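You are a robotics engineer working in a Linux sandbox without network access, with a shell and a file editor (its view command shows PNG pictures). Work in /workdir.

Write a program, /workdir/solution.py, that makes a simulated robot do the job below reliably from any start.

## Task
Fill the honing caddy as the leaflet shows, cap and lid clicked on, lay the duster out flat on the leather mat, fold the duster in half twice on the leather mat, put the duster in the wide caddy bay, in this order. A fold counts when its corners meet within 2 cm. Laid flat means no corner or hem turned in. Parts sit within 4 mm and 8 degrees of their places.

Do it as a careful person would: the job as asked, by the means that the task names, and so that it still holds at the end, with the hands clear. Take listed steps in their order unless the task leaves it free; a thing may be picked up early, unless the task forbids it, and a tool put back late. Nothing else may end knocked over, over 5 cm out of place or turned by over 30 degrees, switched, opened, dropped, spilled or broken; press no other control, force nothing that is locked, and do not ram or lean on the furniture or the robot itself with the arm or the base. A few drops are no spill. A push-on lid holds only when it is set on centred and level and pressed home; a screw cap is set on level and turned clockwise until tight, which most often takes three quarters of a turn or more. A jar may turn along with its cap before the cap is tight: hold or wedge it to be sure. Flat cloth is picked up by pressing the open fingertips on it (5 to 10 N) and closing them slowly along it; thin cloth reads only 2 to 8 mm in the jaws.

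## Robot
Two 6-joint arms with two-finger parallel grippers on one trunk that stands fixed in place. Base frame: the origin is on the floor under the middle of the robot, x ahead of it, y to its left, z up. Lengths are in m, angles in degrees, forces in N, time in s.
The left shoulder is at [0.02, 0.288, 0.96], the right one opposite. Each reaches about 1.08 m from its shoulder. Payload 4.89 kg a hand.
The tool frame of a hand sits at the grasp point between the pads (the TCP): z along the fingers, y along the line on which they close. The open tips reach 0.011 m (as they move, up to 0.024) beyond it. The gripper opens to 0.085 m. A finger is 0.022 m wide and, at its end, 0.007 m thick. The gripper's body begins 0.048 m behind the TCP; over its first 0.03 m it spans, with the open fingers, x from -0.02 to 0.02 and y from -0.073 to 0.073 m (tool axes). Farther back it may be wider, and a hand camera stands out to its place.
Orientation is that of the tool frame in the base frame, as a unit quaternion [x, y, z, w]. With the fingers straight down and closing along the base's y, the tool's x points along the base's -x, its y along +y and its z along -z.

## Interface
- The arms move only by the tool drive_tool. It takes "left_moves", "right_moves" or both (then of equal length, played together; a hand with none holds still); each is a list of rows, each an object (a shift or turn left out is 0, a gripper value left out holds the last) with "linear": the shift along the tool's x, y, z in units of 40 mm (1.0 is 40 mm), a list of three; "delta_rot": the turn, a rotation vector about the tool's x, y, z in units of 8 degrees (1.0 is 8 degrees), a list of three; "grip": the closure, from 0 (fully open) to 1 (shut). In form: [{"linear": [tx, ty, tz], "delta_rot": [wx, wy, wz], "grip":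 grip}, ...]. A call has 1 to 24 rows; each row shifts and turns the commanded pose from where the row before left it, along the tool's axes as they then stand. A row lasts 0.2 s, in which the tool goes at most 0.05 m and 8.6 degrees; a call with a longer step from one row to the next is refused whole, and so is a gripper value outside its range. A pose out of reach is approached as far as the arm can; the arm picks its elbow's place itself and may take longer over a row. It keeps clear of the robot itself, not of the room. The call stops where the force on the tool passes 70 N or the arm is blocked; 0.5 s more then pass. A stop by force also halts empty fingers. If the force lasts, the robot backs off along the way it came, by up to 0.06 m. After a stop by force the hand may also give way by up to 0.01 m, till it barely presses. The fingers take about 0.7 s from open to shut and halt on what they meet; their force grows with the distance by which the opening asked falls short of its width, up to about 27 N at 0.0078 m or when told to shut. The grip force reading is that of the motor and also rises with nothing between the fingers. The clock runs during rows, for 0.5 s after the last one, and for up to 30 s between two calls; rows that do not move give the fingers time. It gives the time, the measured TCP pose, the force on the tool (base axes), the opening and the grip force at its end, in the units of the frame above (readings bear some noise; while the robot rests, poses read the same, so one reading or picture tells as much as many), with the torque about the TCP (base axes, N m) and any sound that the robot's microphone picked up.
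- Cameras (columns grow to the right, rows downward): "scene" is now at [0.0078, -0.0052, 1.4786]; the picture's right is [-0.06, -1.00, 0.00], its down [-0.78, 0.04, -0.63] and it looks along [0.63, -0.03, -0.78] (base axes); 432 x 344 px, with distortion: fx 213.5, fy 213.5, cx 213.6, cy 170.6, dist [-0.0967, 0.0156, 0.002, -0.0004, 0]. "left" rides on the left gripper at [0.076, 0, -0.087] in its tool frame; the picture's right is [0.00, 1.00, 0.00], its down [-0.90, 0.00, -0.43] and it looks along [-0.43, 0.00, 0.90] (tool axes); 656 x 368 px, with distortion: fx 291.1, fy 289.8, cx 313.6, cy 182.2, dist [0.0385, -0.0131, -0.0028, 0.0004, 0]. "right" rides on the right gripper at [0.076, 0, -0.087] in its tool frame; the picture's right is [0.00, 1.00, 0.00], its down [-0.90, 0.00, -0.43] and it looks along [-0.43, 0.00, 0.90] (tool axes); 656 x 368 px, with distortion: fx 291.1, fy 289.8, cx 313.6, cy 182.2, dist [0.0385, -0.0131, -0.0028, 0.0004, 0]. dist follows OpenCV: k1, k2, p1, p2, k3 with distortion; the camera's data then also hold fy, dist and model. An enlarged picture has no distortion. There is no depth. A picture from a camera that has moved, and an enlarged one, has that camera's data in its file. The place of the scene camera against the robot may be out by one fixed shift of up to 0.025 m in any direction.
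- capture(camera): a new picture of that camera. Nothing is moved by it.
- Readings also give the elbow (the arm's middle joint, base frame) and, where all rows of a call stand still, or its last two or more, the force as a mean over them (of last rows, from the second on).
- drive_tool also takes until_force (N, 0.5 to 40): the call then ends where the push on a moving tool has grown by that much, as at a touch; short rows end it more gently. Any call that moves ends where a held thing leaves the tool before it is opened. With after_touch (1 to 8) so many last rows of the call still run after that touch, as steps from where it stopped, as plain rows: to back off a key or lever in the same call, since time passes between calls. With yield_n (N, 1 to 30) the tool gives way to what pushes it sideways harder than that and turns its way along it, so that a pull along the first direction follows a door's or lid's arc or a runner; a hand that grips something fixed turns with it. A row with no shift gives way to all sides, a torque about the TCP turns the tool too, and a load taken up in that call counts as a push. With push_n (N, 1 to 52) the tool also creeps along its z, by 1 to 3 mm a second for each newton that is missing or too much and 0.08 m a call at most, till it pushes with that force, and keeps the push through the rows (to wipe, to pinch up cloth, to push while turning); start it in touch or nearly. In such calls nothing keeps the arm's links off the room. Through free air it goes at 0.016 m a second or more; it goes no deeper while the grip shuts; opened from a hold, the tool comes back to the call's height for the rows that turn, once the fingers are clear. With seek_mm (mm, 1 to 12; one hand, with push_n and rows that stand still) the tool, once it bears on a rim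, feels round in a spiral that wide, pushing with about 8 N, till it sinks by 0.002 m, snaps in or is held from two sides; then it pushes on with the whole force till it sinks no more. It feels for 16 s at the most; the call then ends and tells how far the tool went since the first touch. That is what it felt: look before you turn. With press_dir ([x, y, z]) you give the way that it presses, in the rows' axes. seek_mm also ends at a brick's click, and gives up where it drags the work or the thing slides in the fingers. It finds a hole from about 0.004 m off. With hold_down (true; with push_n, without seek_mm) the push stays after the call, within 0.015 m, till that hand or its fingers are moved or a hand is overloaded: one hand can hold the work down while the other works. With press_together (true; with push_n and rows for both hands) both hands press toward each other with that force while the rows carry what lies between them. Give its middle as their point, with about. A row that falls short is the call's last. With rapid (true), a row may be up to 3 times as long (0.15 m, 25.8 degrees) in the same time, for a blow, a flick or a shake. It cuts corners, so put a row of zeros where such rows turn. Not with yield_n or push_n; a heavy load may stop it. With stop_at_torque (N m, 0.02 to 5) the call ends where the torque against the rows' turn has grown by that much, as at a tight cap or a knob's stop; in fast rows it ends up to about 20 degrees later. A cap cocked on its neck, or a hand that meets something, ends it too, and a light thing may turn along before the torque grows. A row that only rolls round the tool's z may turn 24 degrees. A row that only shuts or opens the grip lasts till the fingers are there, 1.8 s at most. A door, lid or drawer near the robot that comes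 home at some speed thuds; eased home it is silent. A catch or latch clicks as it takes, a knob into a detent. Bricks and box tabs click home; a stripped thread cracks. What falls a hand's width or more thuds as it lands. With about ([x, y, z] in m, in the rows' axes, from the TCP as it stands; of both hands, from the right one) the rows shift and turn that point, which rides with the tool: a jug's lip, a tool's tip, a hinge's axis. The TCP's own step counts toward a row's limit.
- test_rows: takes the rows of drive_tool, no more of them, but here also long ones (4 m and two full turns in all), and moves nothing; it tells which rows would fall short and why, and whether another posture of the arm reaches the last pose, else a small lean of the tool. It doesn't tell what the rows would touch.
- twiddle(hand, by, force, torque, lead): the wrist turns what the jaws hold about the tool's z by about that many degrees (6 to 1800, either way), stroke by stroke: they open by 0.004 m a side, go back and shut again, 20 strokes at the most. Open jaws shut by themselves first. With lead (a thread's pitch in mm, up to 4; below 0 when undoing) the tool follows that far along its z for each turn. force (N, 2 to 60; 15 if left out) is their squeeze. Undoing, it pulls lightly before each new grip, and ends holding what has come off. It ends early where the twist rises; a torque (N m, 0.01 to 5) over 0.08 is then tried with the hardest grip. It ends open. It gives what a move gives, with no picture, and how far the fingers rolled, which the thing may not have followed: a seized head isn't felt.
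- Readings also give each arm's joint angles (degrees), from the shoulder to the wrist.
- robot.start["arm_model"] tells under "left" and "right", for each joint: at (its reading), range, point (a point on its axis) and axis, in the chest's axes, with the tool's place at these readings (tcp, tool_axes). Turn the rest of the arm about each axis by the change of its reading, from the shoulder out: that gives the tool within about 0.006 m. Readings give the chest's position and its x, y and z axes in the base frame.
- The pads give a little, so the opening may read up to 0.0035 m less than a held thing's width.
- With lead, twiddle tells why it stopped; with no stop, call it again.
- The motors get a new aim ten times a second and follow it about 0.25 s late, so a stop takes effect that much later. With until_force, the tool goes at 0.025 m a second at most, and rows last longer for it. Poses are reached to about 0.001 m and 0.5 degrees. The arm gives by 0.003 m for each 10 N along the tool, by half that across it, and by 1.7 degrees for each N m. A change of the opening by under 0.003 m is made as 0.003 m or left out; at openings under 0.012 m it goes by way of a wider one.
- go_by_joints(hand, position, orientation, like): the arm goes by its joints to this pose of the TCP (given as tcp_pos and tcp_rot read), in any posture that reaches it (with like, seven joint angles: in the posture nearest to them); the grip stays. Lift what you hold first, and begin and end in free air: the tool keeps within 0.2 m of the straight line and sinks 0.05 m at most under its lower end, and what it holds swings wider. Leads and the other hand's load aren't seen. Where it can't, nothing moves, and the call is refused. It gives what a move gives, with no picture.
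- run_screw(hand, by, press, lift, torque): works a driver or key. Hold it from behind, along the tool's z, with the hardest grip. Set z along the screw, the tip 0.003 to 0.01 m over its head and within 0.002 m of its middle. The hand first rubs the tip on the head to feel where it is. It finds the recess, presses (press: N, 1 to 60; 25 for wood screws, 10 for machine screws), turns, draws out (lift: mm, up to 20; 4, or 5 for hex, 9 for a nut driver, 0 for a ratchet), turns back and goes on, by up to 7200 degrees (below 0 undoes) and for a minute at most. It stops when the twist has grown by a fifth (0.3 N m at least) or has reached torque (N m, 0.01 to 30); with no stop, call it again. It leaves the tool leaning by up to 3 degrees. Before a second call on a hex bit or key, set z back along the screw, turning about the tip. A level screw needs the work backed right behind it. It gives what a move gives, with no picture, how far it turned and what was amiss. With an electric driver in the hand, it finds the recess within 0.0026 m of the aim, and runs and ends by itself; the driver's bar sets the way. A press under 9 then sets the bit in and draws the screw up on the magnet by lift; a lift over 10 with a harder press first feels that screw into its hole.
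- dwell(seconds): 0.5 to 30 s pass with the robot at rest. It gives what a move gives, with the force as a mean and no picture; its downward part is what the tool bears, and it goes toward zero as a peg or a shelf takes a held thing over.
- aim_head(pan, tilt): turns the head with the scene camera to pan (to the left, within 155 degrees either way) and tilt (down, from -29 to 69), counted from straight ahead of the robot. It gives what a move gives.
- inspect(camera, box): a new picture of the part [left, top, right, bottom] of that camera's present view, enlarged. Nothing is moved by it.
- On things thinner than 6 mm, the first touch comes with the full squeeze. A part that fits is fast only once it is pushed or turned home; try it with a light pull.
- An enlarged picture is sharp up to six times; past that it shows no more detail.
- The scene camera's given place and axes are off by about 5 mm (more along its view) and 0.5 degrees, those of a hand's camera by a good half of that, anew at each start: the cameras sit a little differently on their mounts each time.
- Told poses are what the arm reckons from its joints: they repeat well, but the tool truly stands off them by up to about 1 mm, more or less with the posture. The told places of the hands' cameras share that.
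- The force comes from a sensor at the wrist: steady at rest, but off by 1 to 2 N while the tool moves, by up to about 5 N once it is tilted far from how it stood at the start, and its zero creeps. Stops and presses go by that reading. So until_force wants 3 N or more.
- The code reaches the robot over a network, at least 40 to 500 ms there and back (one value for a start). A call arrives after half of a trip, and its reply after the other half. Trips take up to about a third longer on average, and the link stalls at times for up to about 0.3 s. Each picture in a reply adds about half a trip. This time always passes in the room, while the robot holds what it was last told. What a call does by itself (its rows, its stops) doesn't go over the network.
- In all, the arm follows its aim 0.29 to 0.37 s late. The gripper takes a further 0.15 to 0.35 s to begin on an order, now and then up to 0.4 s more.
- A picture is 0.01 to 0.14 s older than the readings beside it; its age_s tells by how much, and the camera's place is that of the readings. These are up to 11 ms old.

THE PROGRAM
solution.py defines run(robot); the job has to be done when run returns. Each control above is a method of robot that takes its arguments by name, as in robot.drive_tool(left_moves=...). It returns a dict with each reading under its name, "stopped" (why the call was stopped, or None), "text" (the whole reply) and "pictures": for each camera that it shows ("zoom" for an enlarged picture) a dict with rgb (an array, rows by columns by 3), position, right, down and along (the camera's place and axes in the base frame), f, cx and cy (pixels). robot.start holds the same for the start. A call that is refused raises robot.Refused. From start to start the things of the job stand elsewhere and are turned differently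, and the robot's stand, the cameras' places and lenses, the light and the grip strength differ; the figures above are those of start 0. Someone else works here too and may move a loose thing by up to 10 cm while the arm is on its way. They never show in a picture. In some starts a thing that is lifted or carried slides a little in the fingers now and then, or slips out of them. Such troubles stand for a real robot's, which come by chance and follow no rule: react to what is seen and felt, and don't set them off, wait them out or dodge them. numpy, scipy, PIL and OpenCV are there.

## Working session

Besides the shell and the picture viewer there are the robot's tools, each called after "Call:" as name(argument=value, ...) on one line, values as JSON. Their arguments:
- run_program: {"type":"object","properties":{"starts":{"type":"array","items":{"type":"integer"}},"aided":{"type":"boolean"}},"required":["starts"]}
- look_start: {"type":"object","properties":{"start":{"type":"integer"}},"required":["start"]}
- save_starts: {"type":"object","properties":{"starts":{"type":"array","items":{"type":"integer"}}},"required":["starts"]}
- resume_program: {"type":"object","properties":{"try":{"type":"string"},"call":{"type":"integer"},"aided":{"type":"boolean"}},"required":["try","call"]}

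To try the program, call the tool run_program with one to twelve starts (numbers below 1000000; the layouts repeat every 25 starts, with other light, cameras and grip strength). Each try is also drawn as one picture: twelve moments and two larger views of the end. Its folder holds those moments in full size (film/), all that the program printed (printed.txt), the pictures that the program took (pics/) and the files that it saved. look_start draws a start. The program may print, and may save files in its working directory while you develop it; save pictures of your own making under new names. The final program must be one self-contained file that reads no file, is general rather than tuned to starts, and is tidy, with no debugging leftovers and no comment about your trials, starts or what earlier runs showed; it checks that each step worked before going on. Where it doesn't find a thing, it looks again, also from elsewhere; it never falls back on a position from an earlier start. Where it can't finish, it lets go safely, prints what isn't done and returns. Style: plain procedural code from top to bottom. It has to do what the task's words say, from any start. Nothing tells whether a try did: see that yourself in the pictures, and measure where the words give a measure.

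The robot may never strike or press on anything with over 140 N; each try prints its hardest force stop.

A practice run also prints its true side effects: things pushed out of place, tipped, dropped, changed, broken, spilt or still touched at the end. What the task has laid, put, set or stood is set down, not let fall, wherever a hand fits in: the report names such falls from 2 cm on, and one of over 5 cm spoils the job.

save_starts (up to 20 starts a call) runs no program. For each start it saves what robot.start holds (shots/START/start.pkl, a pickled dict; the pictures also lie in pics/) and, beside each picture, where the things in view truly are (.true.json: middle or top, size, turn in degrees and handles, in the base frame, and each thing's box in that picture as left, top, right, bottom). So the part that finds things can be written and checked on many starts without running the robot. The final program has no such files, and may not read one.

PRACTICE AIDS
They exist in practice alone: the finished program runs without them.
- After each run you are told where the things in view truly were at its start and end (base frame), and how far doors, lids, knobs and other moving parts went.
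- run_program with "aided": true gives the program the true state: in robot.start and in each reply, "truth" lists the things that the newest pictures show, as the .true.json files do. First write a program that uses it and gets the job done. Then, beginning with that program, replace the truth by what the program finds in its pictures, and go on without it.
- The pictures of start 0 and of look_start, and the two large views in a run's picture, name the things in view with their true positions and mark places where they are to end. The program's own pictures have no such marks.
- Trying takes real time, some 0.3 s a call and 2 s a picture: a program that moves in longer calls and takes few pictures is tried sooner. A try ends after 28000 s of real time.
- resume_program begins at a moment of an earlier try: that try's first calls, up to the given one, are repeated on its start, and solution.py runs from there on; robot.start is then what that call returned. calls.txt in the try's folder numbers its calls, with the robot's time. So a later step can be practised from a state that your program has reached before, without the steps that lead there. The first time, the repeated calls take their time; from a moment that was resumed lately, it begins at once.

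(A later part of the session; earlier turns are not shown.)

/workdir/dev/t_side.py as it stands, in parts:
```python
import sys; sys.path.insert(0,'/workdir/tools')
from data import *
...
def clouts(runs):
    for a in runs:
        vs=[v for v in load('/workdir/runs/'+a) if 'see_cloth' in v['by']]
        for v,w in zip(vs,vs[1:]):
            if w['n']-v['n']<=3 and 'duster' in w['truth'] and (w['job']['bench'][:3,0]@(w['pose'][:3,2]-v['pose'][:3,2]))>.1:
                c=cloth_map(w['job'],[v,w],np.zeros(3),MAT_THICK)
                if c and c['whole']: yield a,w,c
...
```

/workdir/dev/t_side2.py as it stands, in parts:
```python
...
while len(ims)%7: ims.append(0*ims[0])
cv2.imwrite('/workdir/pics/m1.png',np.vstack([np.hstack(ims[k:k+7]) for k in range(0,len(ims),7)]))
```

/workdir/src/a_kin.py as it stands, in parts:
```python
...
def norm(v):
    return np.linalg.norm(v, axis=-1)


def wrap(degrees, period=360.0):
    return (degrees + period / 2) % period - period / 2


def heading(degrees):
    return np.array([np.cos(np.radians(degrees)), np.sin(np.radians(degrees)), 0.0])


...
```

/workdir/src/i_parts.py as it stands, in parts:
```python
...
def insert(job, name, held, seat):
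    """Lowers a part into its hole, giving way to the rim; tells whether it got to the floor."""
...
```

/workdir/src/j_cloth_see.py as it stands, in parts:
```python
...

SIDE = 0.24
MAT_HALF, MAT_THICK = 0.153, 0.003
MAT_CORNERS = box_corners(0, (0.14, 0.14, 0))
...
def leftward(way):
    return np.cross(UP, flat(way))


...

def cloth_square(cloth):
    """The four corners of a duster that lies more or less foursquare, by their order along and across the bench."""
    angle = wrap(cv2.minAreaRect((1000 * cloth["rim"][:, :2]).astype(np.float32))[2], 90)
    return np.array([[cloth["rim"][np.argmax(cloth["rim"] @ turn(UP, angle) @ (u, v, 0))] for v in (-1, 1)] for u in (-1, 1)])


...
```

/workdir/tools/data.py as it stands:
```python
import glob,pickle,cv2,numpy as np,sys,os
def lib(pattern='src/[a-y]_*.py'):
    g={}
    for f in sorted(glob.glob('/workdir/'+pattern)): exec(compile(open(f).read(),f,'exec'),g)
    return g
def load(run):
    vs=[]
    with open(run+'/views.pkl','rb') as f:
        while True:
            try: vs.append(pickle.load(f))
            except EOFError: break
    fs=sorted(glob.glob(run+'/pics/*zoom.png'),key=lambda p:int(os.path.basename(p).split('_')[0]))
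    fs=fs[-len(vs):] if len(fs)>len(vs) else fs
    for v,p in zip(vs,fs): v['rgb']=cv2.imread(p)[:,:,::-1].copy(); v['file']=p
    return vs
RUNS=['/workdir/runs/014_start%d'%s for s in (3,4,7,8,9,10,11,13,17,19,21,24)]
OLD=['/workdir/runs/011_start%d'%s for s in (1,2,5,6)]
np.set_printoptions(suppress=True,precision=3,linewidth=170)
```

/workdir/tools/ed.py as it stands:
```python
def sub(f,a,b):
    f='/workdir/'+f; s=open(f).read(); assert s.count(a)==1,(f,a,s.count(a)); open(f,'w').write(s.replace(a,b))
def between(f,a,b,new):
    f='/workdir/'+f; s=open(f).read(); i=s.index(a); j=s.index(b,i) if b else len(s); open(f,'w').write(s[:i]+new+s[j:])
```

```bash
cd /workdir && python - <<'E'
import pickle
L=pickle.load(open('/tmp/clouts.pkl','rb')); print(len(L)); print(L[5][3])
E
cat src/g_survey.py src/h_plan.py
```

```text
112
{'name': 'duster', 'centre': [0.647, 0.078, 0.747], 'corners': [[0.648, 0.248, 0.746], [0.485, 0.073, 0.752], [0.631, -0.052, 0.744], [0.812, 0.073, 0.746]], 'top_z': 0.765, 'own_corners': [[0.628, -0.02, 0.745], [0.485, 0.073, 0.752], [0.648, 0.248, 0.746], [0.812, 0.073, 0.746]], 'lies_open': 0.85}


# ---------------------------------------------------------------- looking round

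REST = {"left": pose((0.33, 0.36, 1.03), tool_axes(-UP, (-1, 0, 0))),
        "right": pose((0.45, -0.6, 1.05), tool_axes(-UP, (-1, 0, 0)))}


def set_bench(job, mat, toward):
    """The mat lies square on the bench, which runs from it toward this bearing."""
    job["things"]["mat"] = job["bench"] = pose(mat[:3, 3], turn(UP, toward + wrap(bearing(mat[:, 0]) - toward, 90)))


def find_bench(job):
    """Finds the mat with the head's camera, and the side of it on which the caddy stands."""
    drive(job, {hand: [T] for hand, T in REST.items()})
    pan, tilt = job["now"]["head pan, tilt"]
    beside = np.array([(u, v, 0.02) for u in np.arange(0.18, 0.6, 0.01) for v in np.arange(-0.3, 0.05, 0.01)])
    for aside, down in ((0, 0), (20, 0), (-20, 0), (0, -15)):
        if aside or down:
            note(job, job["robot"].aim_head(pan=pan + aside, tilt=tilt + down))
        view = look(job, "scene")
        job["head"] = view["told"]
        mat = search(job, [view], "mat")
        if mat is not None:
            sides = [mat @ pose(axes=turn(UP, angle)) for angle in (0, 90, 180, 270)]
            wood = [sample(mask(view, "wood"), project(view, apply(side, beside))).mean() for side in sides]
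            if max(wood) > 0.25:
                set_bench(job, mat, bearing(sides[np.argmax(wood)][:, 0]))
                return True
    return False


def survey(job, places=(0, 0.22, 0.45, 0.68), slant=0.2):
    """Pictures of the bench top from above."""
    heap, bench = job["heap"], job["bench"]
    drive(job, {"right": [shifted(tcp(job, "right"), max(0.0, bench[2, 3] + 0.15 - tcp(job, "right")[2, 3]) * UP)]})
    job["heap"] = [block(bench, FREE_TOP[0], np.array(FREE_TOP[1]) + 0.11 * UP)]
    views = [go_and_look(job, "right", apply(bench, box_corners((u, -0.18, 0.02), (0.24, 0.22, 0.02))), 0.49,
                         slant * bench[:3, 1] - UP) for u in places]
    job["heap"] = heap
    return [view for view in views if view]


def move_caddy(job, caddy):
    """Notes a new pose of the caddy, and of all that sits in it."""
    move = caddy @ inverse(job["things"].setdefault("caddy", caddy))
    job["things"].update({name: move @ job["things"][name] for name in job["seated"]}, caddy=caddy)


def find_caddy(job, views):
    caddy = search(job, views, "caddy", hunch=job["things"].get("caddy"))
    if caddy is None:
        return False
    caddy, count = max((caddy_by_dots(job, view, caddy @ pose(axes=turn(UP, end)), [0.01, 0.01, 0, 0, 0, 2], 0.011)
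                        for view in views for end in (0, 180)), key=lambda found: found[1])
    if count >= 3:
        move_caddy(job, caddy)
    return count >= 3


def cloth_patch(view):
    """The largest patch of the duster's colour in the picture."""
    yellow = cv2.morphologyEx(mask(view, "yellow"), cv2.MORPH_OPEN, np.ones((3, 3)))
    patches, count = ndimage.label(cv2.morphologyEx(yellow, cv2.MORPH_CLOSE, np.ones((5, 5))))
    return ndimage.binary_fill_holes(patches == 1 + np.argmax(np.bincount(patches.ravel(), minlength=2)[1:]))


def note_heap(job, view):
    """Notes the room that the duster takes, strip by strip."""
    pixels = np.argwhere(cloth_patch(view))[::3, ::-1]
    points = apply(inverse(job["bench"]), on_level(view, pixels, job["bench"][2, 3] + 0.012))
    job["cloth near"] = points
    strips = [points[points[:, 1] // 0.03 == k] for k in np.unique(points[:, 1] // 0.03)]
    job["heap"] = [block(job["bench"], [*strip.min(0)[:2], 0], [*strip.max(0)[:2], 0.05]) for strip in strips]


def find_parts(job, views, fallen=()):
    """Looks for every part that isn't seated yet; those that may have fallen also in other ways and places."""
    loose = [name for name in SEATS if name not in job["seated"]]
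    for name in loose:
        T, match, seen = fit(job, views, name, job["things"][name], LYING, 0.005) if name in job["things"] else (None, 0, 1)
        if match > 0.8:
            job["things"][name] = T
        elif seen > 0.5:
            job["things"].pop(name, None)
    level = job["bench"][2, 3]
    for name in loose:
        if name not in job["things"]:
            T = None if name in fallen else search(job, views, name)
            if T is None:
                T = search(job, views, name, ways_to_lie(name), [level, level + 0.008, level + 0.03])
            if T is not None:
                job["things"][name] = T


def get_to_know(job):
    """Finds the bench, the caddy and the parts, and how the right hand's camera sits."""
    if not find_bench(job):
        return False
    along, back = job["bench"][:3, 0], job["bench"][:3, 1]
    for slant in (0.2, 0.35, 0.05):
        views = survey(job, slant=slant)
        if not find_caddy(job, views):
            continue
        dots = apply(job["things"]["caddy"], box_corners(DOTS.mean(0) + [-0.02, -0.015, 0], (0.075, 0.075, 0)))
        near = [go_and_look(job, "right", dots, 0.27, sight - UP, side)
                for sight, side in ((0.6 * back, -back), (0.6 * along, -along), (-0.1 * back, back - 0.3 * along))]
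        error, caddy = calibrate(job, views, [view for view in near if view])
        job["mount error"]["right"], job["things"]["caddy"] = error, caddy
        views = [dict(view, pose=view["told"] @ error) for view in views]
        rough = shifted(job["bench"], (caddy[2, 3] - job["bench"][2, 3]) * UP)
        rough = fit(job, views, "mat", rough, [0.03, 0.03, 0, 0, 0, 3], 0.05)[0]
        mat = search(job, views, "mat", levels=[caddy[2, 3]], hunch=rough)
        if mat is not None:
            set_bench(job, mat, bearing(along))
            note_heap(job, views[0])
            find_parts(job, views)
            if all(name in job["things"] for name in SEATS):
                return True
    return bool(job["heap"])


# ---------------------------------------------------------------- choosing grasps

TAKING_ROOM, LEAVING_ROOM = 0.012, 0.005


@functools.lru_cache(maxsize=None)
def grasps(name):
    """Ways to hold a part: the tool's pose in the part's frame, the width held and how awkward it is."""
    kind, found = SHAPES[name]["kind"], []

    def add(width, x, z, tilt, cost, frame=np.eye(4)):
        for roll in (0, 180):
            axes = turn([0, 1, 0], tilt) @ tool_axes(-UP, heading(roll))
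            found.append((frame @ pose([x, 0, z], axes) @ pose((0.011 - tip_reach(width)) * UP), width, cost))

    for tilt in (0, 12, 22, 30, 37, 45, 52, 60, 70, 80, 90, 105, 120, 135):
        corner = 0.011 * np.abs(heading(tilt)).sum()
        if kind == "bench stone" and tilt <= 60:
            for x in (0, 0.018, -0.018, 0.034):
                add(0.014, x, 0.0245 + corner, tilt, tilt / 30 + 50 * abs(x))
            if tilt == 45:
                add(0.042, 0.034, corner - 0.005, tilt, 5, pose(0.021 * UP, turn([1, 0, 0], 90)))
        elif kind in ("slip stone", "brush"):
            for z in (0.061, 0.048) if tilt < 90 else (0.04,):
                add(0.013, corner - 0.0045 if tilt > 25 else 0, z, tilt, abs(tilt - 45) / 20 + 60 * (0.061 - z) if tilt < 90 else tilt / 45)
        elif SHAPES[name]["round"] and tilt <= 70:
            width = 2 * SHAPES[name]["solids"][0][0]
            add(width, 0, {"bottle": 0.037, "pot": 0.0245, "cap": 0.004, "lid": 0.002}[kind] + corner, tilt, tilt / 20)
            if kind == "cap" and tilt == 45:
                add(width, corner - 0.007, 0.014, tilt, 5)
    return sorted(found, key=lambda grasp: grasp[2])


@functools.lru_cache(maxsize=None)
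def symmetries(name):
    kind, middle = SHAPES[name]["kind"], SHAPES[name]["middle"]
    step = 5 if SHAPES[name]["round"] else 180 if kind == "bench stone" else 90
    return [pose(middle, turn(UP, spin) @ turn([1, 0, 0], flip)) @ pose(-middle)
            for flip in ((0, 180) if "stone" in kind else (0,)) for spin in range(0, 360, step)]


def posture_cost(T, opening, solids, heap, limit=np.inf):
    """How ill the right arm stands with the tool at T; infinite where it can't get there from above."""
    joints = solve_arm("right", T)
    if joints is None or T[2, 2] > -0.15:
        return np.inf
    cost = max(0, 45 - joints[2]) / 12 + abs(joints[5]) / 200
    if cost >= limit or solve_arm("right", shifted(T, 0.06 * UP)) is None:
        return np.inf
    balls = arm_balls("right", joints, opening)
    room = distances(solids, balls[:, :3]) - 1.1 * balls[:, 3]
    if room.min() < 0.0008:
        return np.inf
    if heap is not None:
        cost += 200 * max(0.0, 0.015 - distance_to(heap, balls))
    return cost + 0.012 / (room[balls[:, 3] > 0].min() + 0.002)


def best_hold(job, name, T, grasp, spare, twist=0):
    """The cost of the easiest of the like ways to have this grasp on a part at T, and the part's pose for it.

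    With a twist, the closing fingers turn the part by that much where it stands."""
    solids, heap = obstacles(job, [name, "duster"]), stack_solids(job["heap"]) if job["heap"] else None
    least, best = np.inf, T
    for S in symmetries(name):
        turned = T @ S
        if twist:
            turned = nudged(turned, apply(turned @ grasp[0], 0.013 * UP), np.eye(3), np.array([0, 0, 0, 0, 0, twist]))
            if overlaps(job, name, turned, 0.001):
                continue
        cost = posture_cost(turned @ grasp[0], grasp[1] + spare, solids, heap, least)
        if cost < least:
            least, best = cost, turned
    return least, best


def takings(job, name, T, room=TAKING_ROOM):
    """The grasps with which a part can be taken where it lies: cost, grasp, the part's pose and the opening."""
    for twists in ((0,), (20, -20), (35, -35))[:3 if SHAPES[name]["kind"] == "bench stone" else 1]:
        found = []
        for grasp, twist in itertools.product(grasps(name), twists):
            if grasp[2] < min([option[0] for option in found], default=np.inf) + 2.5:
                spare = room + 0.0006 * abs(twist)
                cost, held = best_hold(job, name, T, grasp, spare, twist)
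                found.append((cost + grasp[2], grasp, held, grasp[1] + spare))
        if min(option[0] for option in found) < 7:
            break
    return sorted([option for option in found if option[0] < np.inf], key=lambda option: option[0])


def plan_carry(job, name, options, end):
    """The easiest of these ways to take a part that also sets it down at the end pose, or None."""
    best = None
    for taking, grasp, first, opening in options:
        if best is None or taking + 0.5 < best["cost"]:
            leaving, last = best_hold(job, name, end, grasp, LEAVING_ROOM)
            if taking + leaving < (best["cost"] if best else np.inf):
                best = {"cost": taking + leaving, "grasp": grasp[0], "width": grasp[1], "opening": opening, "from": first, "to": last}
    return best


def free_spots(job, name):
    """Roomy places on the bare bench or the mat, the handiest first."""
    grid = apply(job["bench"], [(u, v, 0) for u in np.arange(-0.1, 0.7, 0.02) for v in np.arange(-0.3, 0.09, 0.02)])
    high = distances(obstacles(job, [name]), grid + 0.06 * UP)
    low = distances(stack_solids(things_as_solids(job, [name, "mat"]) + job["heap"]), grid + 0.005 * UP)
    inset = 0.153 - np.abs(apply(inverse(job["things"]["mat"]), grid)[:, :2]).max(1)
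    reach = norm((grid - ARM_BASE)[:, :2])
    costs = norm(grid - job["things"][name][:3, 3]) + 1.5 * reach + 8 * np.maximum(0.085 - low, 0)
    fit_for_it = (high > 0.05) & (low > 0.055) & (np.abs(inset) > 0.05) & (reach < 0.92)
    chosen = []
    for spot in (grid + 0.003 * UP * (inset > 0)[:, None])[fit_for_it][np.argsort(costs[fit_for_it])]:
        if all(norm(spot - other_spot) > 0.07 for other_spot in chosen):
            chosen.append(spot)
    return chosen[:4]


def seat_of(job, name):
    holder, place = SEATS[name]
    return job["things"][holder] @ pose(np.array(place) / 1000)


def plan_aside(job, name):
    """A carry that sets a part down as it stands, on a free spot within easy reach."""
    options, axes = takings(job, name, job["things"][name]), job["things"][name][:3, :3]
    plans = (plan_carry(job, name, options, resting(name, axes, spot)) for spot in free_spots(job, name))
    return next(filter(None, plans), None)


def plan_step(job, name):
    """The next carry of a part, and whether it ends in the seat; if not, it ends where a new grasp will do."""
    options, seat = takings(job, name, job["things"][name]), seat_of(job, name)
    direct = plan_carry(job, name, options, seat)
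    if not options or (direct and direct["cost"] < 11):
        return direct, True
    for spot, axes in itertools.product(free_spots(job, name), ways_to_lie(name)):
        detours = []
        for yaw in [0] if SHAPES[name]["round"] and axes[2, 2] > 0.9 else range(0, 360, 30):
            halfway = resting(name, turn(UP, yaw) @ axes, spot)
            first = plan_carry(job, name, options, halfway)
            second = first and plan_carry(job, name, takings(job, name, halfway), seat)
            if second and (direct is None or second["cost"] < direct["cost"] - 3):
                detours.append((0.3 * first["cost"] + second["cost"], first))
        if detours:
            return min(detours, key=lambda detour: detour[0])[1], False
    return direct, True
```

```bash
cd /workdir && cat src/i_parts.py
```

```text
# ---------------------------------------------------------------- handling the parts

def likest(name, T, like):
    """Of the poses that look the same as T, the one nearest to another pose."""
    if SHAPES[name]["round"]:
        return pose(T[:3, 3], tool_axes(T[:3, 2], like[:3, 0]))
    return min((T @ S for S in symmetries(name)), key=lambda same: norm(turn_between(same, like)))


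def apart(name, A, B):
    """How far any point of a thing moves between two poses."""
    return float(norm(apply(A, SHAPES[name]["hull"]) - apply(B, SHAPES[name]["hull"])).max())


def lower(job, by, limit, step):
    """Goes straight down till the push has grown to the limit; tells why it stopped early."""
    return drive(job, {"right": [shifted(tcp(job, "right"), -by * UP)]}, step=step, until_force=limit)


def lift(job, hand, by, **options):
    return drive(job, {hand: [shifted(tcp(job, hand), by * UP)]}, **options)


def settle_at(job, goal, step=0.01):
    for _ in range(3):
        stopped = drive(job, {"right": [goal]}, step=step)
        if stopped or (norm(tcp(job, "right")[:3, 3] - goal[:3, 3]) < 0.0006 and norm(turn_between(tcp(job, "right"), goal)) < 0.3):
            break


def holding(job, plan):
    return abs(gap(job, "right") - plan["width"] + 0.0015) < 0.0045


def take(job, name, plan):
    """Takes a part up and gives its pose in the hand, or None where it isn't where it was or isn't held."""
    known, goal = job["things"][name], plan["from"] @ plan["grasp"]
    if not travel(job, "right", shifted(goal, 0.06 * UP), plan["opening"], rest=2):
        return None
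    hull = apply(known, SHAPES[name]["hull"])
    view = look(job, "right", np.vstack([hull + way for way in 0.02 * np.vstack([np.eye(3), -np.eye(3)])]), 1.0)
    found = search(job, [view], name, [known[:3, :3]], [hull[:, 2].min()], hunch=known)
    if found is None or apart(name, likest(name, found, known), known) > 0.012:
        del job["things"][name]
        return None
    job["things"][name] = found = likest(name, found, known)
    goal = found @ inverse(known) @ goal
    drive(job, {"right": [shifted(goal, 0.05 * UP)]})
    drive(job, {"right": [goal]}, step=0.005, until_force=5)
    if abs(tcp(job, "right")[2, 3] - goal[2, 3]) < 0.003:
        grip(job, "right", 0)
    off = inverse(tcp(job, "right")) @ goal
    if not holding(job, plan):
        grip(job, "right", plan["opening"])
    lift(job, "right", 0.05, step=0.015)
    del job["things"][name]
    return pose(off[:3, 3] * [1, 0, 1]) @ inverse(plan["grasp"]) if holding(job, plan) else None


def held_as_seen(job, view, name, held):
    """The part's pose in the hand, corrected where the picture shows that it has slid."""
    hand = tcp(job, "right")
    _, firm_match, _ = fit(job, [view], name, hand @ held, [0.0003, 0.0003, 0.0003, 0.1, 0.1, 0.1], 0.002, hand[:3, :3])
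    slid, slid_match, _ = fit(job, [view], name, hand @ held, [0.003, 0.0001, 0.003, 0.1, 4, 0.1], 0.014, hand[:3, :3])
    return inverse(hand) @ slid if slid_match > firm_match + 0.15 else held


def refresh_caddy(job, view):
    """Refines the place of the caddy; tells whether it is still there."""
    caddy, count = caddy_by_dots(job, view, job["things"]["caddy"], [0.0015, 0.0015, 0.0004, 0, 0, 0.4], 0.005)
    if count < 2:
        _, match, seen = fit(job, [view], "caddy", caddy, [0.001, 0.001, 0, 0, 0, 0.3], 0.004)
        if seen > 0.1 and match < 0.4:
            return False
    move_caddy(job, caddy)
    return True


def insert(job, name, held, seat):
    """Lowers a part into its hole, giving way to the rim; tells whether it got to the floor."""
    goal = seat @ inverse(held)
    settle_at(job, shifted(goal, 0.026 * UP))
    free = force(job, "right")
    for _ in range(4):
        lower(job, tcp(job, "right")[2, 3] - goal[2, 3] + 0.001, 4, 0.0025)
        push = (force(job, "right") - free) * [1, 1, 0]
        if tcp(job, "right")[2, 3] - goal[2, 3] < 0.004:
            return True
        if norm(push) < 0.7:
            break
        drive(job, {"right": [shifted(tcp(job, "right"), 0.003 * UP + 0.001 * unit(push))]})
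    return False


def press_on(job, name, held, seat):
    """Presses a cap or lid home; tells whether it clicked."""
    goal = seat @ inverse(held)
    settle_at(job, shifted(goal, (SHAPES[SEATS[name][0]]["height"] - SEATS[name][1][2] / 1000 + 0.003) * UP))
    job["heard"] = []
    lower(job, tcp(job, "right")[2, 3] - goal[2, 3] + 0.004, 4, 0.002)
    if tcp(job, "right")[2, 3] - goal[2, 3] > 0.008:
        return False
    for push in (24, 10):
        lower(job, 0.014, push, 0.0015)
        if any("snap" in sound or "click" in sound for sound in job["heard"]):
            return True
    return False


def set_down(job, name, held, spot):
    """Lowers a part till it touches; tells whether that was on the bench."""
    goal = spot @ inverse(held)
    drive(job, {"right": [shifted(goal, 0.02 * UP)]}, step=0.01)
    lower(job, 0.028, 3, 0.003)
    return tcp(job, "right")[2, 3] - goal[2, 3] < 0.009


def let_go(job, width):
    lift(job, "right", 0.0005)
    grip(job, "right", width + LEAVING_ROOM)
    lift(job, "right", 0.06, step=0.015, rest=1)


def bring_over(job, name, held, end):
    load = moved_balls(held, np.pad(SHAPES[name]["hull"], ((0, 0), (0, 1))))
    return travel(job, "right", shifted(end @ inverse(held), 0.038 * UP), load=load, rest=2)


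def deliver(job, name, plan, held, to_seat):
    """Puts the held part where the plan says; gives its pose there, or None, and its pose in the hand."""
    place = set_down if not to_seat else insert if SEATS[name][0] == "caddy" else press_on
    end = plan["to"]
    for _ in range(3):
        if not bring_over(job, name, held, end) or not holding(job, plan):
            break
        shown = apply(tcp(job, "right") @ held, SHAPES[name]["hull"])
        view = look(job, "right", np.vstack([shown, apply(job["things"]["caddy"], DOTS)]) if to_seat else shown, 1.25)
        held = held_as_seen(job, view, name, held)
        if to_seat:
            job["things"][name] = tcp(job, "right") @ held
            still_there = refresh_caddy(job, view)
            del job["things"][name]
            if not still_there and not find_caddy(job, [look(job, "right")]):
                break
            end = likest(name, seat_of(job, name), end)
            if not still_there:
                continue
        if place(job, name, held, end) and holding(job, plan):
            return end, held
        lift(job, "right", 0.012, step=0.006)
    return None, held


def carry(job, name, plan, to_seat):
    """Takes a part to where the plan says, or else back to where it lay; then looks whether it is there."""
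    held = take(job, name, plan)
    if held is None:
        return
    end, held = deliver(job, name, plan, held, to_seat)
    if end is None and holding(job, plan):
        end, to_seat = plan["from"], False
        if bring_over(job, name, held, end):
            set_down(job, name, held, end)
        else:
            lower(job, 0.15, 3, 0.005)
    if not holding(job, plan):
        return
    let_go(job, plan["width"])
    shown = apply(end, SHAPES[name]["hull"])
    view = look(job, "right", np.vstack([shown, apply(job["things"]["caddy"], DOTS)]) if to_seat else shown, 1.3)
    _, match, seen = fit(job, [view], name, end, [0.001, 0.001, 0.001, 0.3, 0.3, 1], 0.004)
    if match > 0.5 or seen < 0.2:
        job["things"][name] = end
        if to_seat:
            job["seated"].append(name)
            refresh_caddy(job, view)


def seat_part(job, name):
    """Finds a part and brings it to its seat, anew after each mishap; tells whether it sits there."""
    slants = [0.2, 0.4, 0.0] * 2
    for _ in range(12):
        if name not in job["things"]:
            if not slants:
                break
            views = survey(job, slant=slants.pop(0))
            find_caddy(job, views)
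            find_parts(job, views, [name])
            continue
        plan, to_seat = plan_step(job, name)
        if plan is None:
            break
        carry(job, name, plan, to_seat)
        if name in job["seated"]:
            return True
    return False


def foreseen(job, upto, caddy):
    """The job as it will stand, with the caddy at this pose, when all parts before the named one are seated."""
    later = dict(job, things=dict(job["things"], caddy=caddy))
    for name in itertools.takewhile(lambda name: name != upto, SEATS):
        later["things"][name] = seat_of(later, name)
    return later


def fetch_early(job, name):
    """Brings a far part nearer now if the parts that stand in the caddy later would bar the way to it."""
    if name in job["things"]:
        later = foreseen(job, "pot", job["things"]["caddy"])
        plan = plan_carry(later, name, takings(later, name, job["things"][name]), seat_of(later, name))
        plan = plan_aside(job, name) if plan is None or plan["cost"] > 8 else None
        if plan:
            carry(job, name, plan, False)


def wells_cost(job, caddy):
    """How hard it will be to get at the pot's well with the caddy at this pose."""
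    later = {name: foreseen(job, name, caddy) for name in ("pot", "lid")}
    return max(min(grasp[2] + best_hold(later[name], name, seat_of(later[name], name), grasp, LEAVING_ROOM)[0]
                   for grasp in grasps(name)[:8]) for name in later)


def swing_caddy(job):
    """Where the wells are out of easy reach, draws that end of the caddy a little nearer by a seated stone."""
    caddy, handle = job["things"]["caddy"], "fine bench stone"
    pivot = caddy[:3, 3] - 0.135 * job["bench"][:3, 0]
    for angle in (0, 7, 12, 17):
        swing = nudged(np.eye(4), pivot, np.eye(3), np.array([0, 0, 0, 0, 0, -angle]))
        if wells_cost(job, swing @ caddy) < 4:
            break
    if angle == 0:
        return
    job["things"]["caddy"] = swing @ caddy
    in_the_way = [name for name in SEATS if name in job["things"] and name not in job["seated"] and distances(
        stack_solids(solids_of("caddy", swing @ caddy)), apply(job["things"][name], SHAPES[name]["hull"])).min() < 0.02]
    heap, job["heap"], job["things"]["caddy"] = job["heap"], job["heap"] + solids_of("caddy", swing @ caddy), caddy
    for name in in_the_way:
        plan = plan_aside(job, name)
        if plan:
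            carry(job, name, plan, False)
    job["heap"] = heap
    options = takings(job, handle, job["things"][handle], 0.005)
    if options:
        hold = options[0][2] @ options[0][1][0]
        if travel(job, "right", shifted(hold, 0.03 * UP), 0.019) and not drive(job, {"right": [hold]}, step=0.005, until_force=5):
            grip(job, "right", 0)
            drive(job, {"right": [swing @ hold]}, step=0.005, until_force=30)
            let_go(job, 0.014)
            move_caddy(job, swing @ caddy)
    find_caddy(job, survey(job, [0.45]))


def fill_caddy(job):
    for name in SEATS:
        if name == "fine slip stone":
            for far in sorted(("bottle", "pot"), key=lambda far: norm(job["things"].get(far, np.eye(4))[:3, 3] - ARM_BASE)):
                fetch_early(job, far)
        if name == "pot":
            swing_caddy(job)
        if not seat_part(job, name):
            return False
    return True
```

```bash
cd /workdir && cp -r src /tmp/src_before_ctx && python - <<'E'
import sys; sys.path.insert(0,'tools')
from ed import *
sub('src/j_cloth_see.py','SIDE = 0.24\n','SIDE = 0.245\n')
between('src/j_cloth_see.py','def cloth_square',None,'''def hems_of(cloth):
    """The four sides of a duster that lies more or less foursquare, anticlockwise from the one at the bench's front."""
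    rim = cloth["rim"]
    angle = wrap(cv2.minAreaRect((1000 * rim[:, :2]).astype(np.float32))[2], 90)
    marks = [np.argmax(rim @ heading(angle + diagonal)) for diagonal in (-135, -45, 45, 135, -135)]
    sides = [rim[first - np.arange((first - last) % len(rim) + 1)] for first, last in zip(marks, marks[1:])]
    outwards = min(([heading(angle + skew + quarter) for quarter in (-90, 0, 90, 180)] for skew in np.arange(-12, 12, 0.25)),
                   key=lambda ways: sum(np.ptp(side @ way) ** 0.5 for side, way in zip(sides, ways)))
    return [{"ends": side[[0, -1]], "outward": way, "length": abs((side[-1] - side[0]) @ leftward(way)),
             "far": np.median(side @ way), "fault": np.ptp(side @ way)} for side, way in zip(sides, outwards)]


def on_edge(cloth, place, inward):
    """The point of the outline that lies in line with this place, and near it."""
    rim = cloth["rim"] - place
    return place + np.mean(rim[np.argsort(np.abs(rim @ leftward(inward)) + norm(rim))[:16]] @ inward) * inward


def share_shown(cloth):
    return cloth["area"].sum() / (1000 * SIDE) ** 2


def misfit(cloth, length, width):
    """How far the duster's outline is from a full rectangle of this size."""
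    return max(max(hem["fault"], abs(hem["length"] - size)) for hem, size in zip(hems_of(cloth), (length, width) * 2))
''')
E
cat > dev/t_side3.py <<'E'
import sys; sys.path.insert(0,'/workdir/tools')
from data import *
globals().update(lib())
ims=[]
for a,n,own,t,c in pickle.load(open('/tmp/clouts.pkl','rb')):
    if share_shown(c)<.9: continue
    H=hems_of(c); k=.72
    sh=c['shade'].mean(0); sh=sh-np.median(sh[c['area']]); im=np.clip(128+300*sh,0,255)*c['area']; im=cv2.cvtColor(cv2.resize(im[130:430,130:430][::-1].astype(np.uint8),None,fx=k,fy=k,interpolation=cv2.INTER_AREA),cv2.COLOR_GRAY2BGR)
    for h in H:
        p=(h['ends'].mean(0)-h['outward']*.05-c['origin'])*1000-280
        cv2.putText(im,'%d %d'%(1000*h['fault'],1000*h['length']),(int((p[0]+150)*k)-20,int((150-p[1])*k)+4),0,.38,(0,255,255),1)
    for p in (own-c['origin'])*1000-280: cv2.circle(im,(int((p[0]+150)*k),int((150-p[1])*k)),3,(0,0,255),1)
    cv2.putText(im,'%s #%d %.2f/%.2f h%d m%d'%(a[9:],n,share_shown(c),t['lies_open'],1000*(t['top_z']-.743),1000*misfit(c,SIDE,SIDE)),(2,10),0,.38,(255,255,255),1); ims.append((misfit(c,SIDE,SIDE),im))
ims=[i for _,i in sorted(ims,key=lambda x:x[0])][:28]
while len(ims)%7: ims.append(0*ims[0])
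cv2.imwrite('/workdir/pics/m1.png',np.vstack([np.hstack(ims[k:k+7]) for k in range(0,len(ims),7)]))
E
python dev/t_side3.py
```

```text
(no output)
```

View /workdir/pics/m1.png

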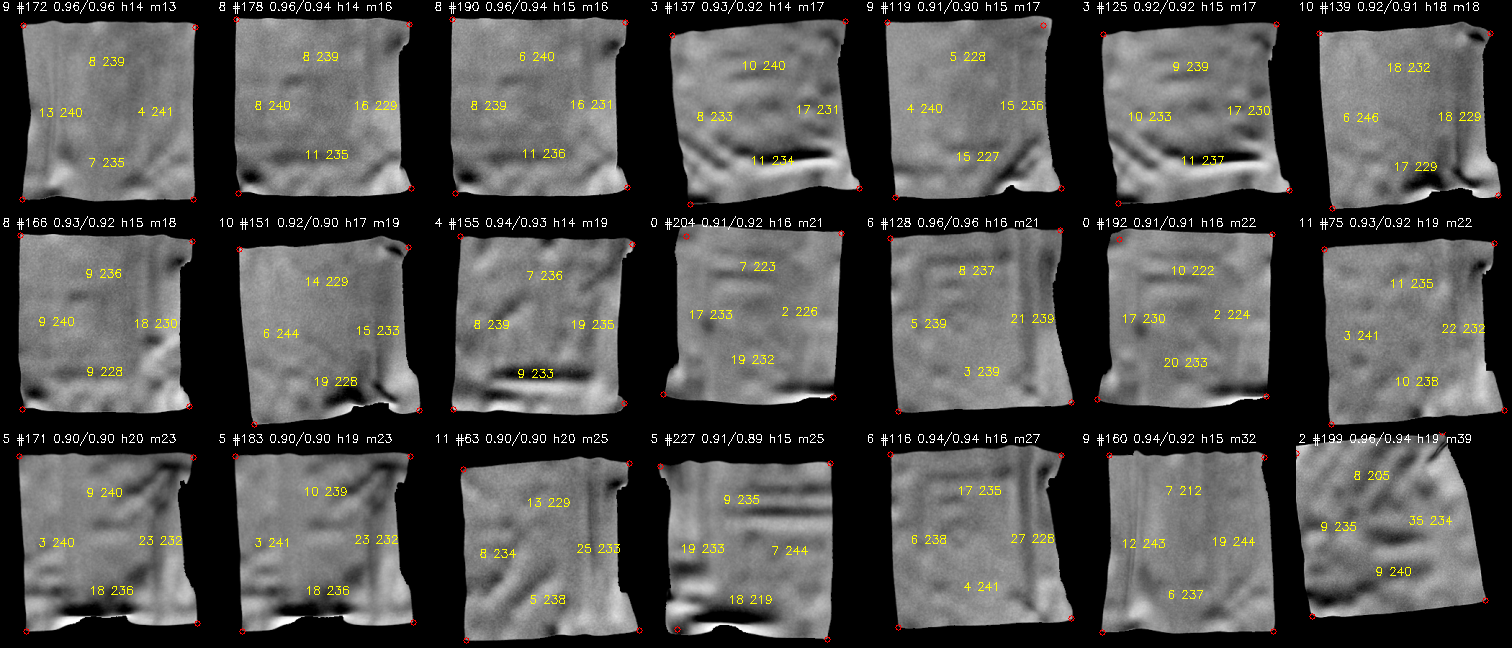

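```bash
cd /workdir && cat src/c_cam.py && sed -n 1,400p src/f_see.py
```

```text
# ---------------------------------------------------------------- cameras

CAMERA_MOUNT = pose([0.0762, 0, -0.0866], np.array([[0, 1, 0], [-0.9028, 0, -0.43], [-0.43, 0, 0.9028]]).T)
FINGER_MARK = np.array([0.011, 0.0468, 0.008])


def told_camera_pose(picture):
    axes = np.column_stack([picture["right"], picture["down"], picture["along"]])
    return pose(picture["position"], Rotation.from_matrix(axes).as_matrix())


def project(view, points):
    q = apply(inverse(view["pose"]), points)
    return q[..., :2] / np.maximum(q[..., 2:], 1e-3) * view["f"] + view["centre"]


def rays(view, pixels):
    flat = (np.asarray(pixels, float) - view["centre"]) / view["f"]
    return unit(np.concatenate([flat, np.ones_like(flat[..., :1])], -1)) @ view["pose"][:3, :3].T


def on_level(view, pixels, height):
    eye, way = view["pose"][:3, 3], rays(view, pixels)
    return eye + way * (height - eye[2]) / np.minimum(way[..., 2:], -1e-3)


def look(job, camera, points=None, margin=1.1):
    """An undistorted picture, enlarged to just hold the given points."""
    lens = job["robot"].start["pictures"][camera]
    size = np.array(lens["rgb"].shape[1::-1])
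    middle, half = size / 2, size / 2
    if points is not None:
        told = job["head"] if camera == "scene" else tcp(job, camera) @ CAMERA_MOUNT
        whole = {"pose": told @ job["mount error"][camera], "f": lens["f"], "centre": (lens["cx"], lens["cy"])}
        pixels = np.clip(project(whole, points), 0, size)
        half = half * np.clip(margin * np.max(np.ptp(pixels, axis=0) / size), 1 / 6, 1)
        middle = np.clip((pixels.min(0) + pixels.max(0)) / 2, half, size - half)
    box = np.round([*(middle - half), *(middle + half)]).astype(int).tolist()
    picture = job["robot"].inspect(camera=camera, box=box)["pictures"]["zoom"]
    told = told_camera_pose(picture)
    if camera not in job["paint"]:
        job["paint"][camera] = bench_paint(picture["rgb"])
    return {"camera": camera, "rgb": picture["rgb"].astype(np.float32), "paint": job["paint"][camera],
            "f": picture["f"], "centre": np.array([picture["cx"], picture["cy"]]),
            "told": told, "pose": told @ job["mount error"][camera],
            "hands": {hand: (tcp(job, hand), gap(job, hand)) for hand in ("left", "right")}}


def box_corners(middle, half):
    return np.array(middle) + np.array(half) * np.array(list(itertools.product((-1, 1), repeat=3)))


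def viewing_pose(points, sight, distance, camera_side):
    """The tool pose whose camera sees the points along this line of sight, as clear of the fingers as may be."""
    eye, axes = np.mean(points, axis=0) - distance * unit(sight), tool_axes(sight, camera_side)
    seen = (points - eye) @ axes
    axes = axes @ turn([0, 1, 0], np.clip(np.degrees(np.arctan2(seen[:, 0], seen[:, 2])).max() - 4, 16, 30))
    return pose(eye - axes @ CAMERA_MOUNT[:3, 3], axes)


def go_and_look(job, hand, points, distance, sight=-UP, camera_side=None):
    """A picture of the points, taken from as near to the wished line of sight as the arm gets."""
    target, solids = np.mean(points, axis=0), obstacles(job)
    outward = unit((target - ARM_BASE * [1, 1 if hand == "right" else -1, 1]) * [1, 1, 0])
    camera_side = -job["bench"][:3, 1] if camera_side is None else camera_side
    for lean, swing in itertools.product((0, 0.12, 0.25, 0.4, 0.6, 0.8, 1.1, 1.5), (0, 30, -30, 60)):
        T = viewing_pose(points, unit(sight) + lean * turn(UP, swing) @ outward, distance, camera_side)
        joints = solve_arm(hand, T, spare=10)
        if joints is not None and distance_to(solids, arm_balls(hand, joints, 0.085)) > 0.02:
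            if travel(job, hand, T, opening=0.085, rest=2):
                return look(job, hand, points)
    return None


# ---------------------------------------------------------------- finding things in pictures

LYING = [0.01, 0.01, 0, 0, 0, 8]


def clear_area(view):
    """1 where the hand's own fingers don't cover the picture."""
    if "clear" not in view:
        view["clear"] = np.pad(np.ones(np.array(view["rgb"].shape[:2]) - 8, np.float32), 4)
        if view["camera"] != "scene":
            T, opening = view["hands"][view["camera"]]
            half, tip = opening / 2, tip_reach(opening)
            finger = np.array([(x, half + y, tip - z) for z, wide, out in ((0, 0.011, 0.007), (0.012, 0.009, 0.013), (0.06, 0.012, 0.016))
                               for x in (-wide, wide) for y in (0, out)])
            for side in (1, -1):
                ring = cv2.convexHull(project(view, apply(T, finger * [1, side, 1])).astype(np.int32))
                cv2.fillConvexPoly(view["clear"], ring, 0)
                cv2.polylines(view["clear"], [ring], True, 0, int(0.02 * view["f"]))
    return view["clear"]


def pixel_size(view, points):
    return ((points - view["pose"][:3, 3]) @ view["pose"][:3, 2]) / view["f"]


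def in_sight(view, points, solids):
    toward = unit(view["pose"][:3, 3] - points)
    along = points[:, None] + np.arange(0.002, 0.13, 0.007)[:, None] * toward[:, None]
    hidden = (distances(solids, along.reshape(-1, 3)).reshape(len(points), -1) < -0.0008).any(1)
    return ~hidden & (sample(clear_area(view), project(view, points)) > 0.99)


def outline(view, corners, count):
    """Points along the silhouette of a convex body, and the way out of it in the picture."""
    pixels = project(view, corners)
    ring = cv2.convexHull(pixels.astype(np.float32), returnPoints=False)[:, 0]
    ring = np.append(ring, ring[0])
    sides = np.diff(pixels[ring], axis=0)
    marks = np.concatenate([[0], np.cumsum(norm(sides) + 1e-6)])
    at = np.interp((np.arange(count) + 0.5) / count * marks[-1], marks, np.arange(len(ring)))
    k = at.astype(int)
    return corners[ring[k]] + (at % 1)[:, None] * np.diff(corners[ring], axis=0)[k], unit(sides[k, ::-1] * [1, -1])


def find_edges(view, pixels, normals, colour, reach):
    """How many pixels along each normal the colour ends, and how clear that edge is (0 to 1)."""
    offsets = np.arange(-int(reach) - 7, int(reach) + 8)
    lines = np.array([(pixels + side * normals[:, ::-1] * [1, -1])[:, None] + offsets[:, None] * normals[:, None]
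                      for side in (-1.5, 0, 1.5)])
    inside = sample(mask(view, colour), lines).mean(0)
    change = ndimage.correlate1d(inside, np.array([1, 1, 1, 0.5, 0, -0.5, -1, -1, -1]) / 3.5, axis=1, mode="nearest")
    change *= ndimage.minimum_filter1d(sample(clear_area(view), lines[1]), 5, axis=1)
    slope = norm(ndimage.gaussian_filter1d(sample(view["rgb"], lines).mean(0), 1.0, axis=1, order=1))
    found = offsets[np.argmax(change * (1 - 0.4 * (offsets / offsets[-1]) ** 2), axis=1)].astype(float)
    for width in (3.5, 2.5):
        weights = slope ** 4 * np.clip(width - np.abs(offsets - found[:, None]), 0, 1) + 1e-12
        found = weights @ offsets / weights.sum(1)
    return found, (change.max(1) > 0.5) * np.clip(weights.max(1) ** 0.25 / 6, 0, 1)


def nudged(T, middle, axes, twist):
    spin = Rotation.from_rotvec(axes @ np.radians(twist[3:])).as_matrix()
    return pose(middle + axes @ twist[:3] + spin @ (T[:3, 3] - middle), spin @ T[:3, :3])


def settle(misses, slack, start=0.0):
    """The twist within its slack that best zeroes misses(twist), which gives misses and their weights."""
    slack, twist = np.array(slack, float), np.zeros(len(slack)) + start
    free = np.flatnonzero(slack)
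    first, weights = misses(twist)
    slopes = np.array([(misses(twist + 0.01 * slack * np.eye(len(slack))[k])[0] - first) * 100 for k in free]).T
    step = np.zeros(len(free))
    for scale in np.geomspace(max(2.0, np.abs(first[weights > 0]).max(initial=0)), 2.0, 6):
        trust = weights / (1 + ((first + slopes @ step) / scale) ** 2)
        step = np.linalg.solve(slopes.T * trust @ slopes + np.eye(len(free)),
                               -slopes.T * trust @ first - twist[free] / slack[free])
    twist[free] += step * slack[free]
    return twist


def fit(job, views, name, T, slack, reach, axes=np.eye(3)):
    """Moves a thing till its outline lies on the edges in the pictures.

    Gives the pose, the share of its visible outline that matches, and how much outline was visible."""
    others, first, twist = things_as_solids(job, [name]), T, np.zeros(6)
    middle = apply(T, SHAPES[name]["middle"])
    for share in (1, 0.5, 0.2, 0):
        solids, marks = stack_solids(others + solids_of(name, T)), []
        for view, (corners, colour) in itertools.product(views, SHAPES[name]["pieces"]):
            size = pixel_size(view, apply(T, corners.mean(0)))
            if size * view["f"] < 0.04:
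                continue
            points, normals = outline(view, apply(T, corners), 64 if corners is SHAPES[name]["pieces"][0][0] else 32)
            seen = in_sight(view, points, solids)
            if seen.sum() > 3:
                points, normals, pixels = points[seen], normals[seen], project(view, points[seen])
                found, clear = find_edges(view, pixels, normals, colour, max(share * reach, 0.002) / size)
                lit = np.where(points[:, 2] < BENCH_HEIGHT + 0.005, 0.4, 1.0)
                blur = max(0.5, 0.003 * max(0.1, SHAPES[name]["span"]) / size)
                marks.append((view, points, normals, pixels + found[:, None] * normals, clear * lit, blur, lit))
        if not marks:
            return T, 0.0, 0.0
        back = inverse(T)

        def misses(twist):
            move = nudged(first, middle, axes, twist) @ back
            return (np.concatenate([((project(view, apply(move, points)) - edges) * normals).sum(1) / blur
                                    for view, points, normals, edges, _, blur, _ in marks]),
                    np.concatenate([mark[4] for mark in marks]))

        twist = settle(misses, slack, twist)
        T = nudged(first, middle, axes, twist)
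    left, weights = misses(twist)
    match = np.average((np.abs(left) < 4) & (weights > 0), weights=np.concatenate([mark[6] for mark in marks]))
    return T, float(match), len(left) / 64


def guesses(job, view, name, axes, level):
    """Poses at which the thing's silhouette would cover a patch of its colour, each with a score."""
    corners, colour = SHAPES[name]["pieces"][0]
    seen = mask(view, colour) * clear_area(view)
    patches, count = ndimage.label(cv2.medianBlur(seen, 5) > 0)
    lying = resting(name, axes, level * UP)
    key, margin = apply(lying, corners.mean(0)), max(0.003, 0.035 * SHAPES[name]["span"])
    yaws = [0] if SHAPES[name]["round"] and abs(axes[2, 2]) > 0.9 else range(0, 360, 10)
    seen = cv2.GaussianBlur(seen, (0, 0), 1.5)
    found = []
    for label in np.flatnonzero(np.bincount(patches.ravel())[1:] > 25) + 1:
        patch = np.argwhere(patches == label)[:, ::-1]
        spot = on_level(view, patch.mean(0), key[2])
        size = pixel_size(view, spot)
        if len(patch) * size ** 2 < (0.13 * SHAPES[name]["span"]) ** 2:
            continue
        patch = patch[np.all(patch % max(1, int(np.sqrt(len(patch) / 250))) == 0, axis=1)]
        if "bench" in job:
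            patch = patch[within(job["bench"], FREE_TOP, on_level(view, patch, key[2]))]
        for yaw in yaws if len(patch) else ():
            T = pose(spot, turn(UP, yaw)) @ shifted(lying, -key)
            points, normals = outline(view, apply(T, corners), 40)
            ring = patch[:, None] + project(view, points) - project(view, spot)
            scores = (sample(seen, ring - margin / size * normals) - 0.7 * sample(seen, ring + margin / size * normals)).mean(1)
            found.append((scores.max(), shifted(T, on_level(view, patch[scores.argmax()], key[2]) - spot)))
    return found


def overlaps(job, name, T, depth):
    if name in ("mat", "caddy"):
        return False
    middle, hull = SHAPES[name]["middle"], SHAPES[name]["hull"]
    filling = np.vstack([middle + share * (hull - middle) for share in (0, 0.35, 0.7, 1)])
    return distances(obstacles(job, [name, "duster"]), apply(T, filling)).min() < -depth


def search(job, views, name, ways=None, levels=None, hunch=None):
    """The pose of a thing that may be anywhere in these pictures, or None."""
    levels = levels or [job["bench"][2, 3] if "bench" in job else BENCH_HEIGHT]
    found = [guess for view in views for axes in ways or ways_to_lie(name)[:1] for level in levels
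             for guess in guesses(job, view, name, axes, level)] + ([] if hunch is None else [(1, hunch)])
    tried, best, best_merit = [], None, 0.1
    for score, T in sorted(found, key=lambda guess: -guess[0]):
        if score < 0.35 or len(tried) == 8:
            break
        if any(norm(T[:3, 3] - other_T[:3, 3]) < 0.025 and norm(turn_between(T, other_T)) < 35 for other_T in tried):
            continue
        if overlaps(job, name, T, 0.008):
            continue
        tried.append(T)
        T, match, seen = fit(job, views, name, T, [0.02, 0.02, 0, 0, 0, 15], 0.005 + 0.06 * SHAPES[name]["span"])
        merit = (match - 0.5) * np.sqrt(seen)
        if merit > best_merit and not overlaps(job, name, T, 0.003):
            best, best_merit = T, merit
    return best


def find_dots(job, view, caddy, reach):
    """The caddy's coloured dots that show in the picture: their numbers and their pixels."""
    places = apply(caddy, DOTS)
    steps = np.arange(-reach - 0.007, reach + 0.0071, 0.0004)
    grid = np.stack([*np.meshgrid(steps, steps), np.zeros((len(steps),) * 2)], -1)
    radii = norm(np.stack(np.meshgrid(*[np.arange(-17, 18) * 0.4] * 2), -1))
    disc, ring = (radii < 3.3) / (radii < 3.3).sum(), (abs(radii - 6.3) < 0.6) / (abs(radii - 6.3) < 0.6).sum()
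    numbers, pixels = [], []
    for k in np.flatnonzero(in_sight(view, places, stack_solids(things_as_solids(job, ["caddy"]) + solids_of("caddy", caddy)))):
        patch = project(view, places[k] + grid)
        colour = list(GRADES.values())[k % 3]
        dot = sample(mask(view, "orange") if colour == "orange" else 1 - mask(view, "wood yellow orange"), patch)
        clear = sample(clear_area(view), patch)
        scores = cv2.filter2D(dot * clear, -1, disc) - cv2.filter2D(np.maximum(dot, 1 - clear), -1, ring)
        scores[norm(grid) > reach] = 0
        if scores.max() < 0.8:
            continue
        centre = places[k] + grid[np.unravel_index(scores.argmax(), scores.shape)]
        rim = np.array([heading(angle) for angle in range(0, 360, 15)])
        spokes = np.arange(0.002, 0.0071, 0.0002)
        for _ in range(3):
            colours = sample(view["rgb"], project(view, centre + rim[:, None] * spokes[:, None]))
            slope = norm(ndimage.gaussian_filter1d(colours, 2.0, axis=1, order=1, mode="nearest")) ** 3 + 1e-9
            centre = centre + 2 * np.mean(rim * (slope @ spokes / slope.sum(1))[:, None], axis=0)
        numbers.append(int(k))
        pixels.append(project(view, centre))
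    return numbers, np.reshape(pixels, (-1, 2))


def caddy_by_dots(job, view, caddy, slack, reach):
    """The caddy's pose refined by its dots, and how many of them were seen."""
    numbers, pixels = find_dots(job, view, caddy, reach)
    if not numbers:
        return caddy, 0
    middle, blur = apply(caddy, DOTS.mean(0)), max(0.3, 0.00015 / pixel_size(view, apply(caddy, DOTS[numbers[0]])))

    def misses(twist):
        seen = project(view, apply(nudged(caddy, middle, np.eye(3), twist), DOTS[numbers]))
        return (seen - pixels).ravel() / blur, np.ones(pixels.size)

    twist = settle(misses, slack)
    return nudged(caddy, middle, np.eye(3), twist), int((norm(misses(twist)[0].reshape(-1, 2)) < 5).sum())


def finger_mark(views, side):
    """Where the bright band on an open finger seems to end, in the tool frame."""
    y, z = np.meshgrid(np.arange(-0.012, 0.012, 0.0001), np.arange(-0.022, 0.016, 0.0001))
    grid = (FINGER_MARK + np.dstack([0 * y, y, z])) * [1, side, 1]
    patch = np.mean([sample(view["rgb"], project(dict(view, pose=view["told"]), apply(view["hands"]["right"][0], grid)))
                     for view in views], axis=(0, 3))
    across = ndimage.gaussian_filter1d(patch[:60].mean(0), 4, order=1)
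    edge = 15 + np.argmax(across[15:-53] - across[68:])
    band, pad = patch[:, edge + 8:edge + 30].mean(1), patch[:, edge - 15:edge - 6].mean(1)
    return grid[np.argmin(ndimage.gaussian_filter1d(band - pad, 6, order=1)), edge + 26]


def calibrate(job, wide_views, near_views):
    """How the camera truly sits on the hand, from the fingers and the caddy's dots; also the caddy's pose."""
    caddy = job["things"]["caddy"]
    sightings = [(view, *find_dots(job, view, caddy, 0.013)) for view in wide_views + near_views]
    sightings = [sighting for sighting in sightings if len(sighting[1]) > 3]
    lens = {"pose": CAMERA_MOUNT, "f": 300.0, "centre": 0}
    fingers = project(lens, [finger_mark(wide_views, side) for side in (1, -1)])

    def misses(twist):
        error = nudged(np.eye(4), 0, np.eye(3), twist[:6])
        dots = apply(nudged(caddy, caddy[:3, 3], np.eye(3), twist[6:12]), DOTS)
        found = [project(dict(lens, pose=CAMERA_MOUNT @ error), [FINGER_MARK, FINGER_MARK * [1, -1, 1]]) - fingers]
        for (view, numbers, pixels), play in zip(sightings, twist[12:].reshape(-1, 6)):
            eye = view["told"] @ error @ nudged(np.eye(4), 0, np.eye(3), play)
            found.append(project(dict(view, pose=eye), dots[numbers]) - pixels)
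        return np.vstack(found).ravel() / 0.25, np.ones(np.vstack(found).size)

    slack = [0.003] * 3 + [0.3] * 3 + [0.01, 0.01, 0.003, 0, 0, 2] + ([0.0003] * 3 + [0.03] * 3) * len(sightings)
    twist = settle(misses, slack)
    return nudged(np.eye(4), 0, np.eye(3), twist[:6]), nudged(caddy, caddy[:3, 3], np.eye(3), twist[6:12])
```

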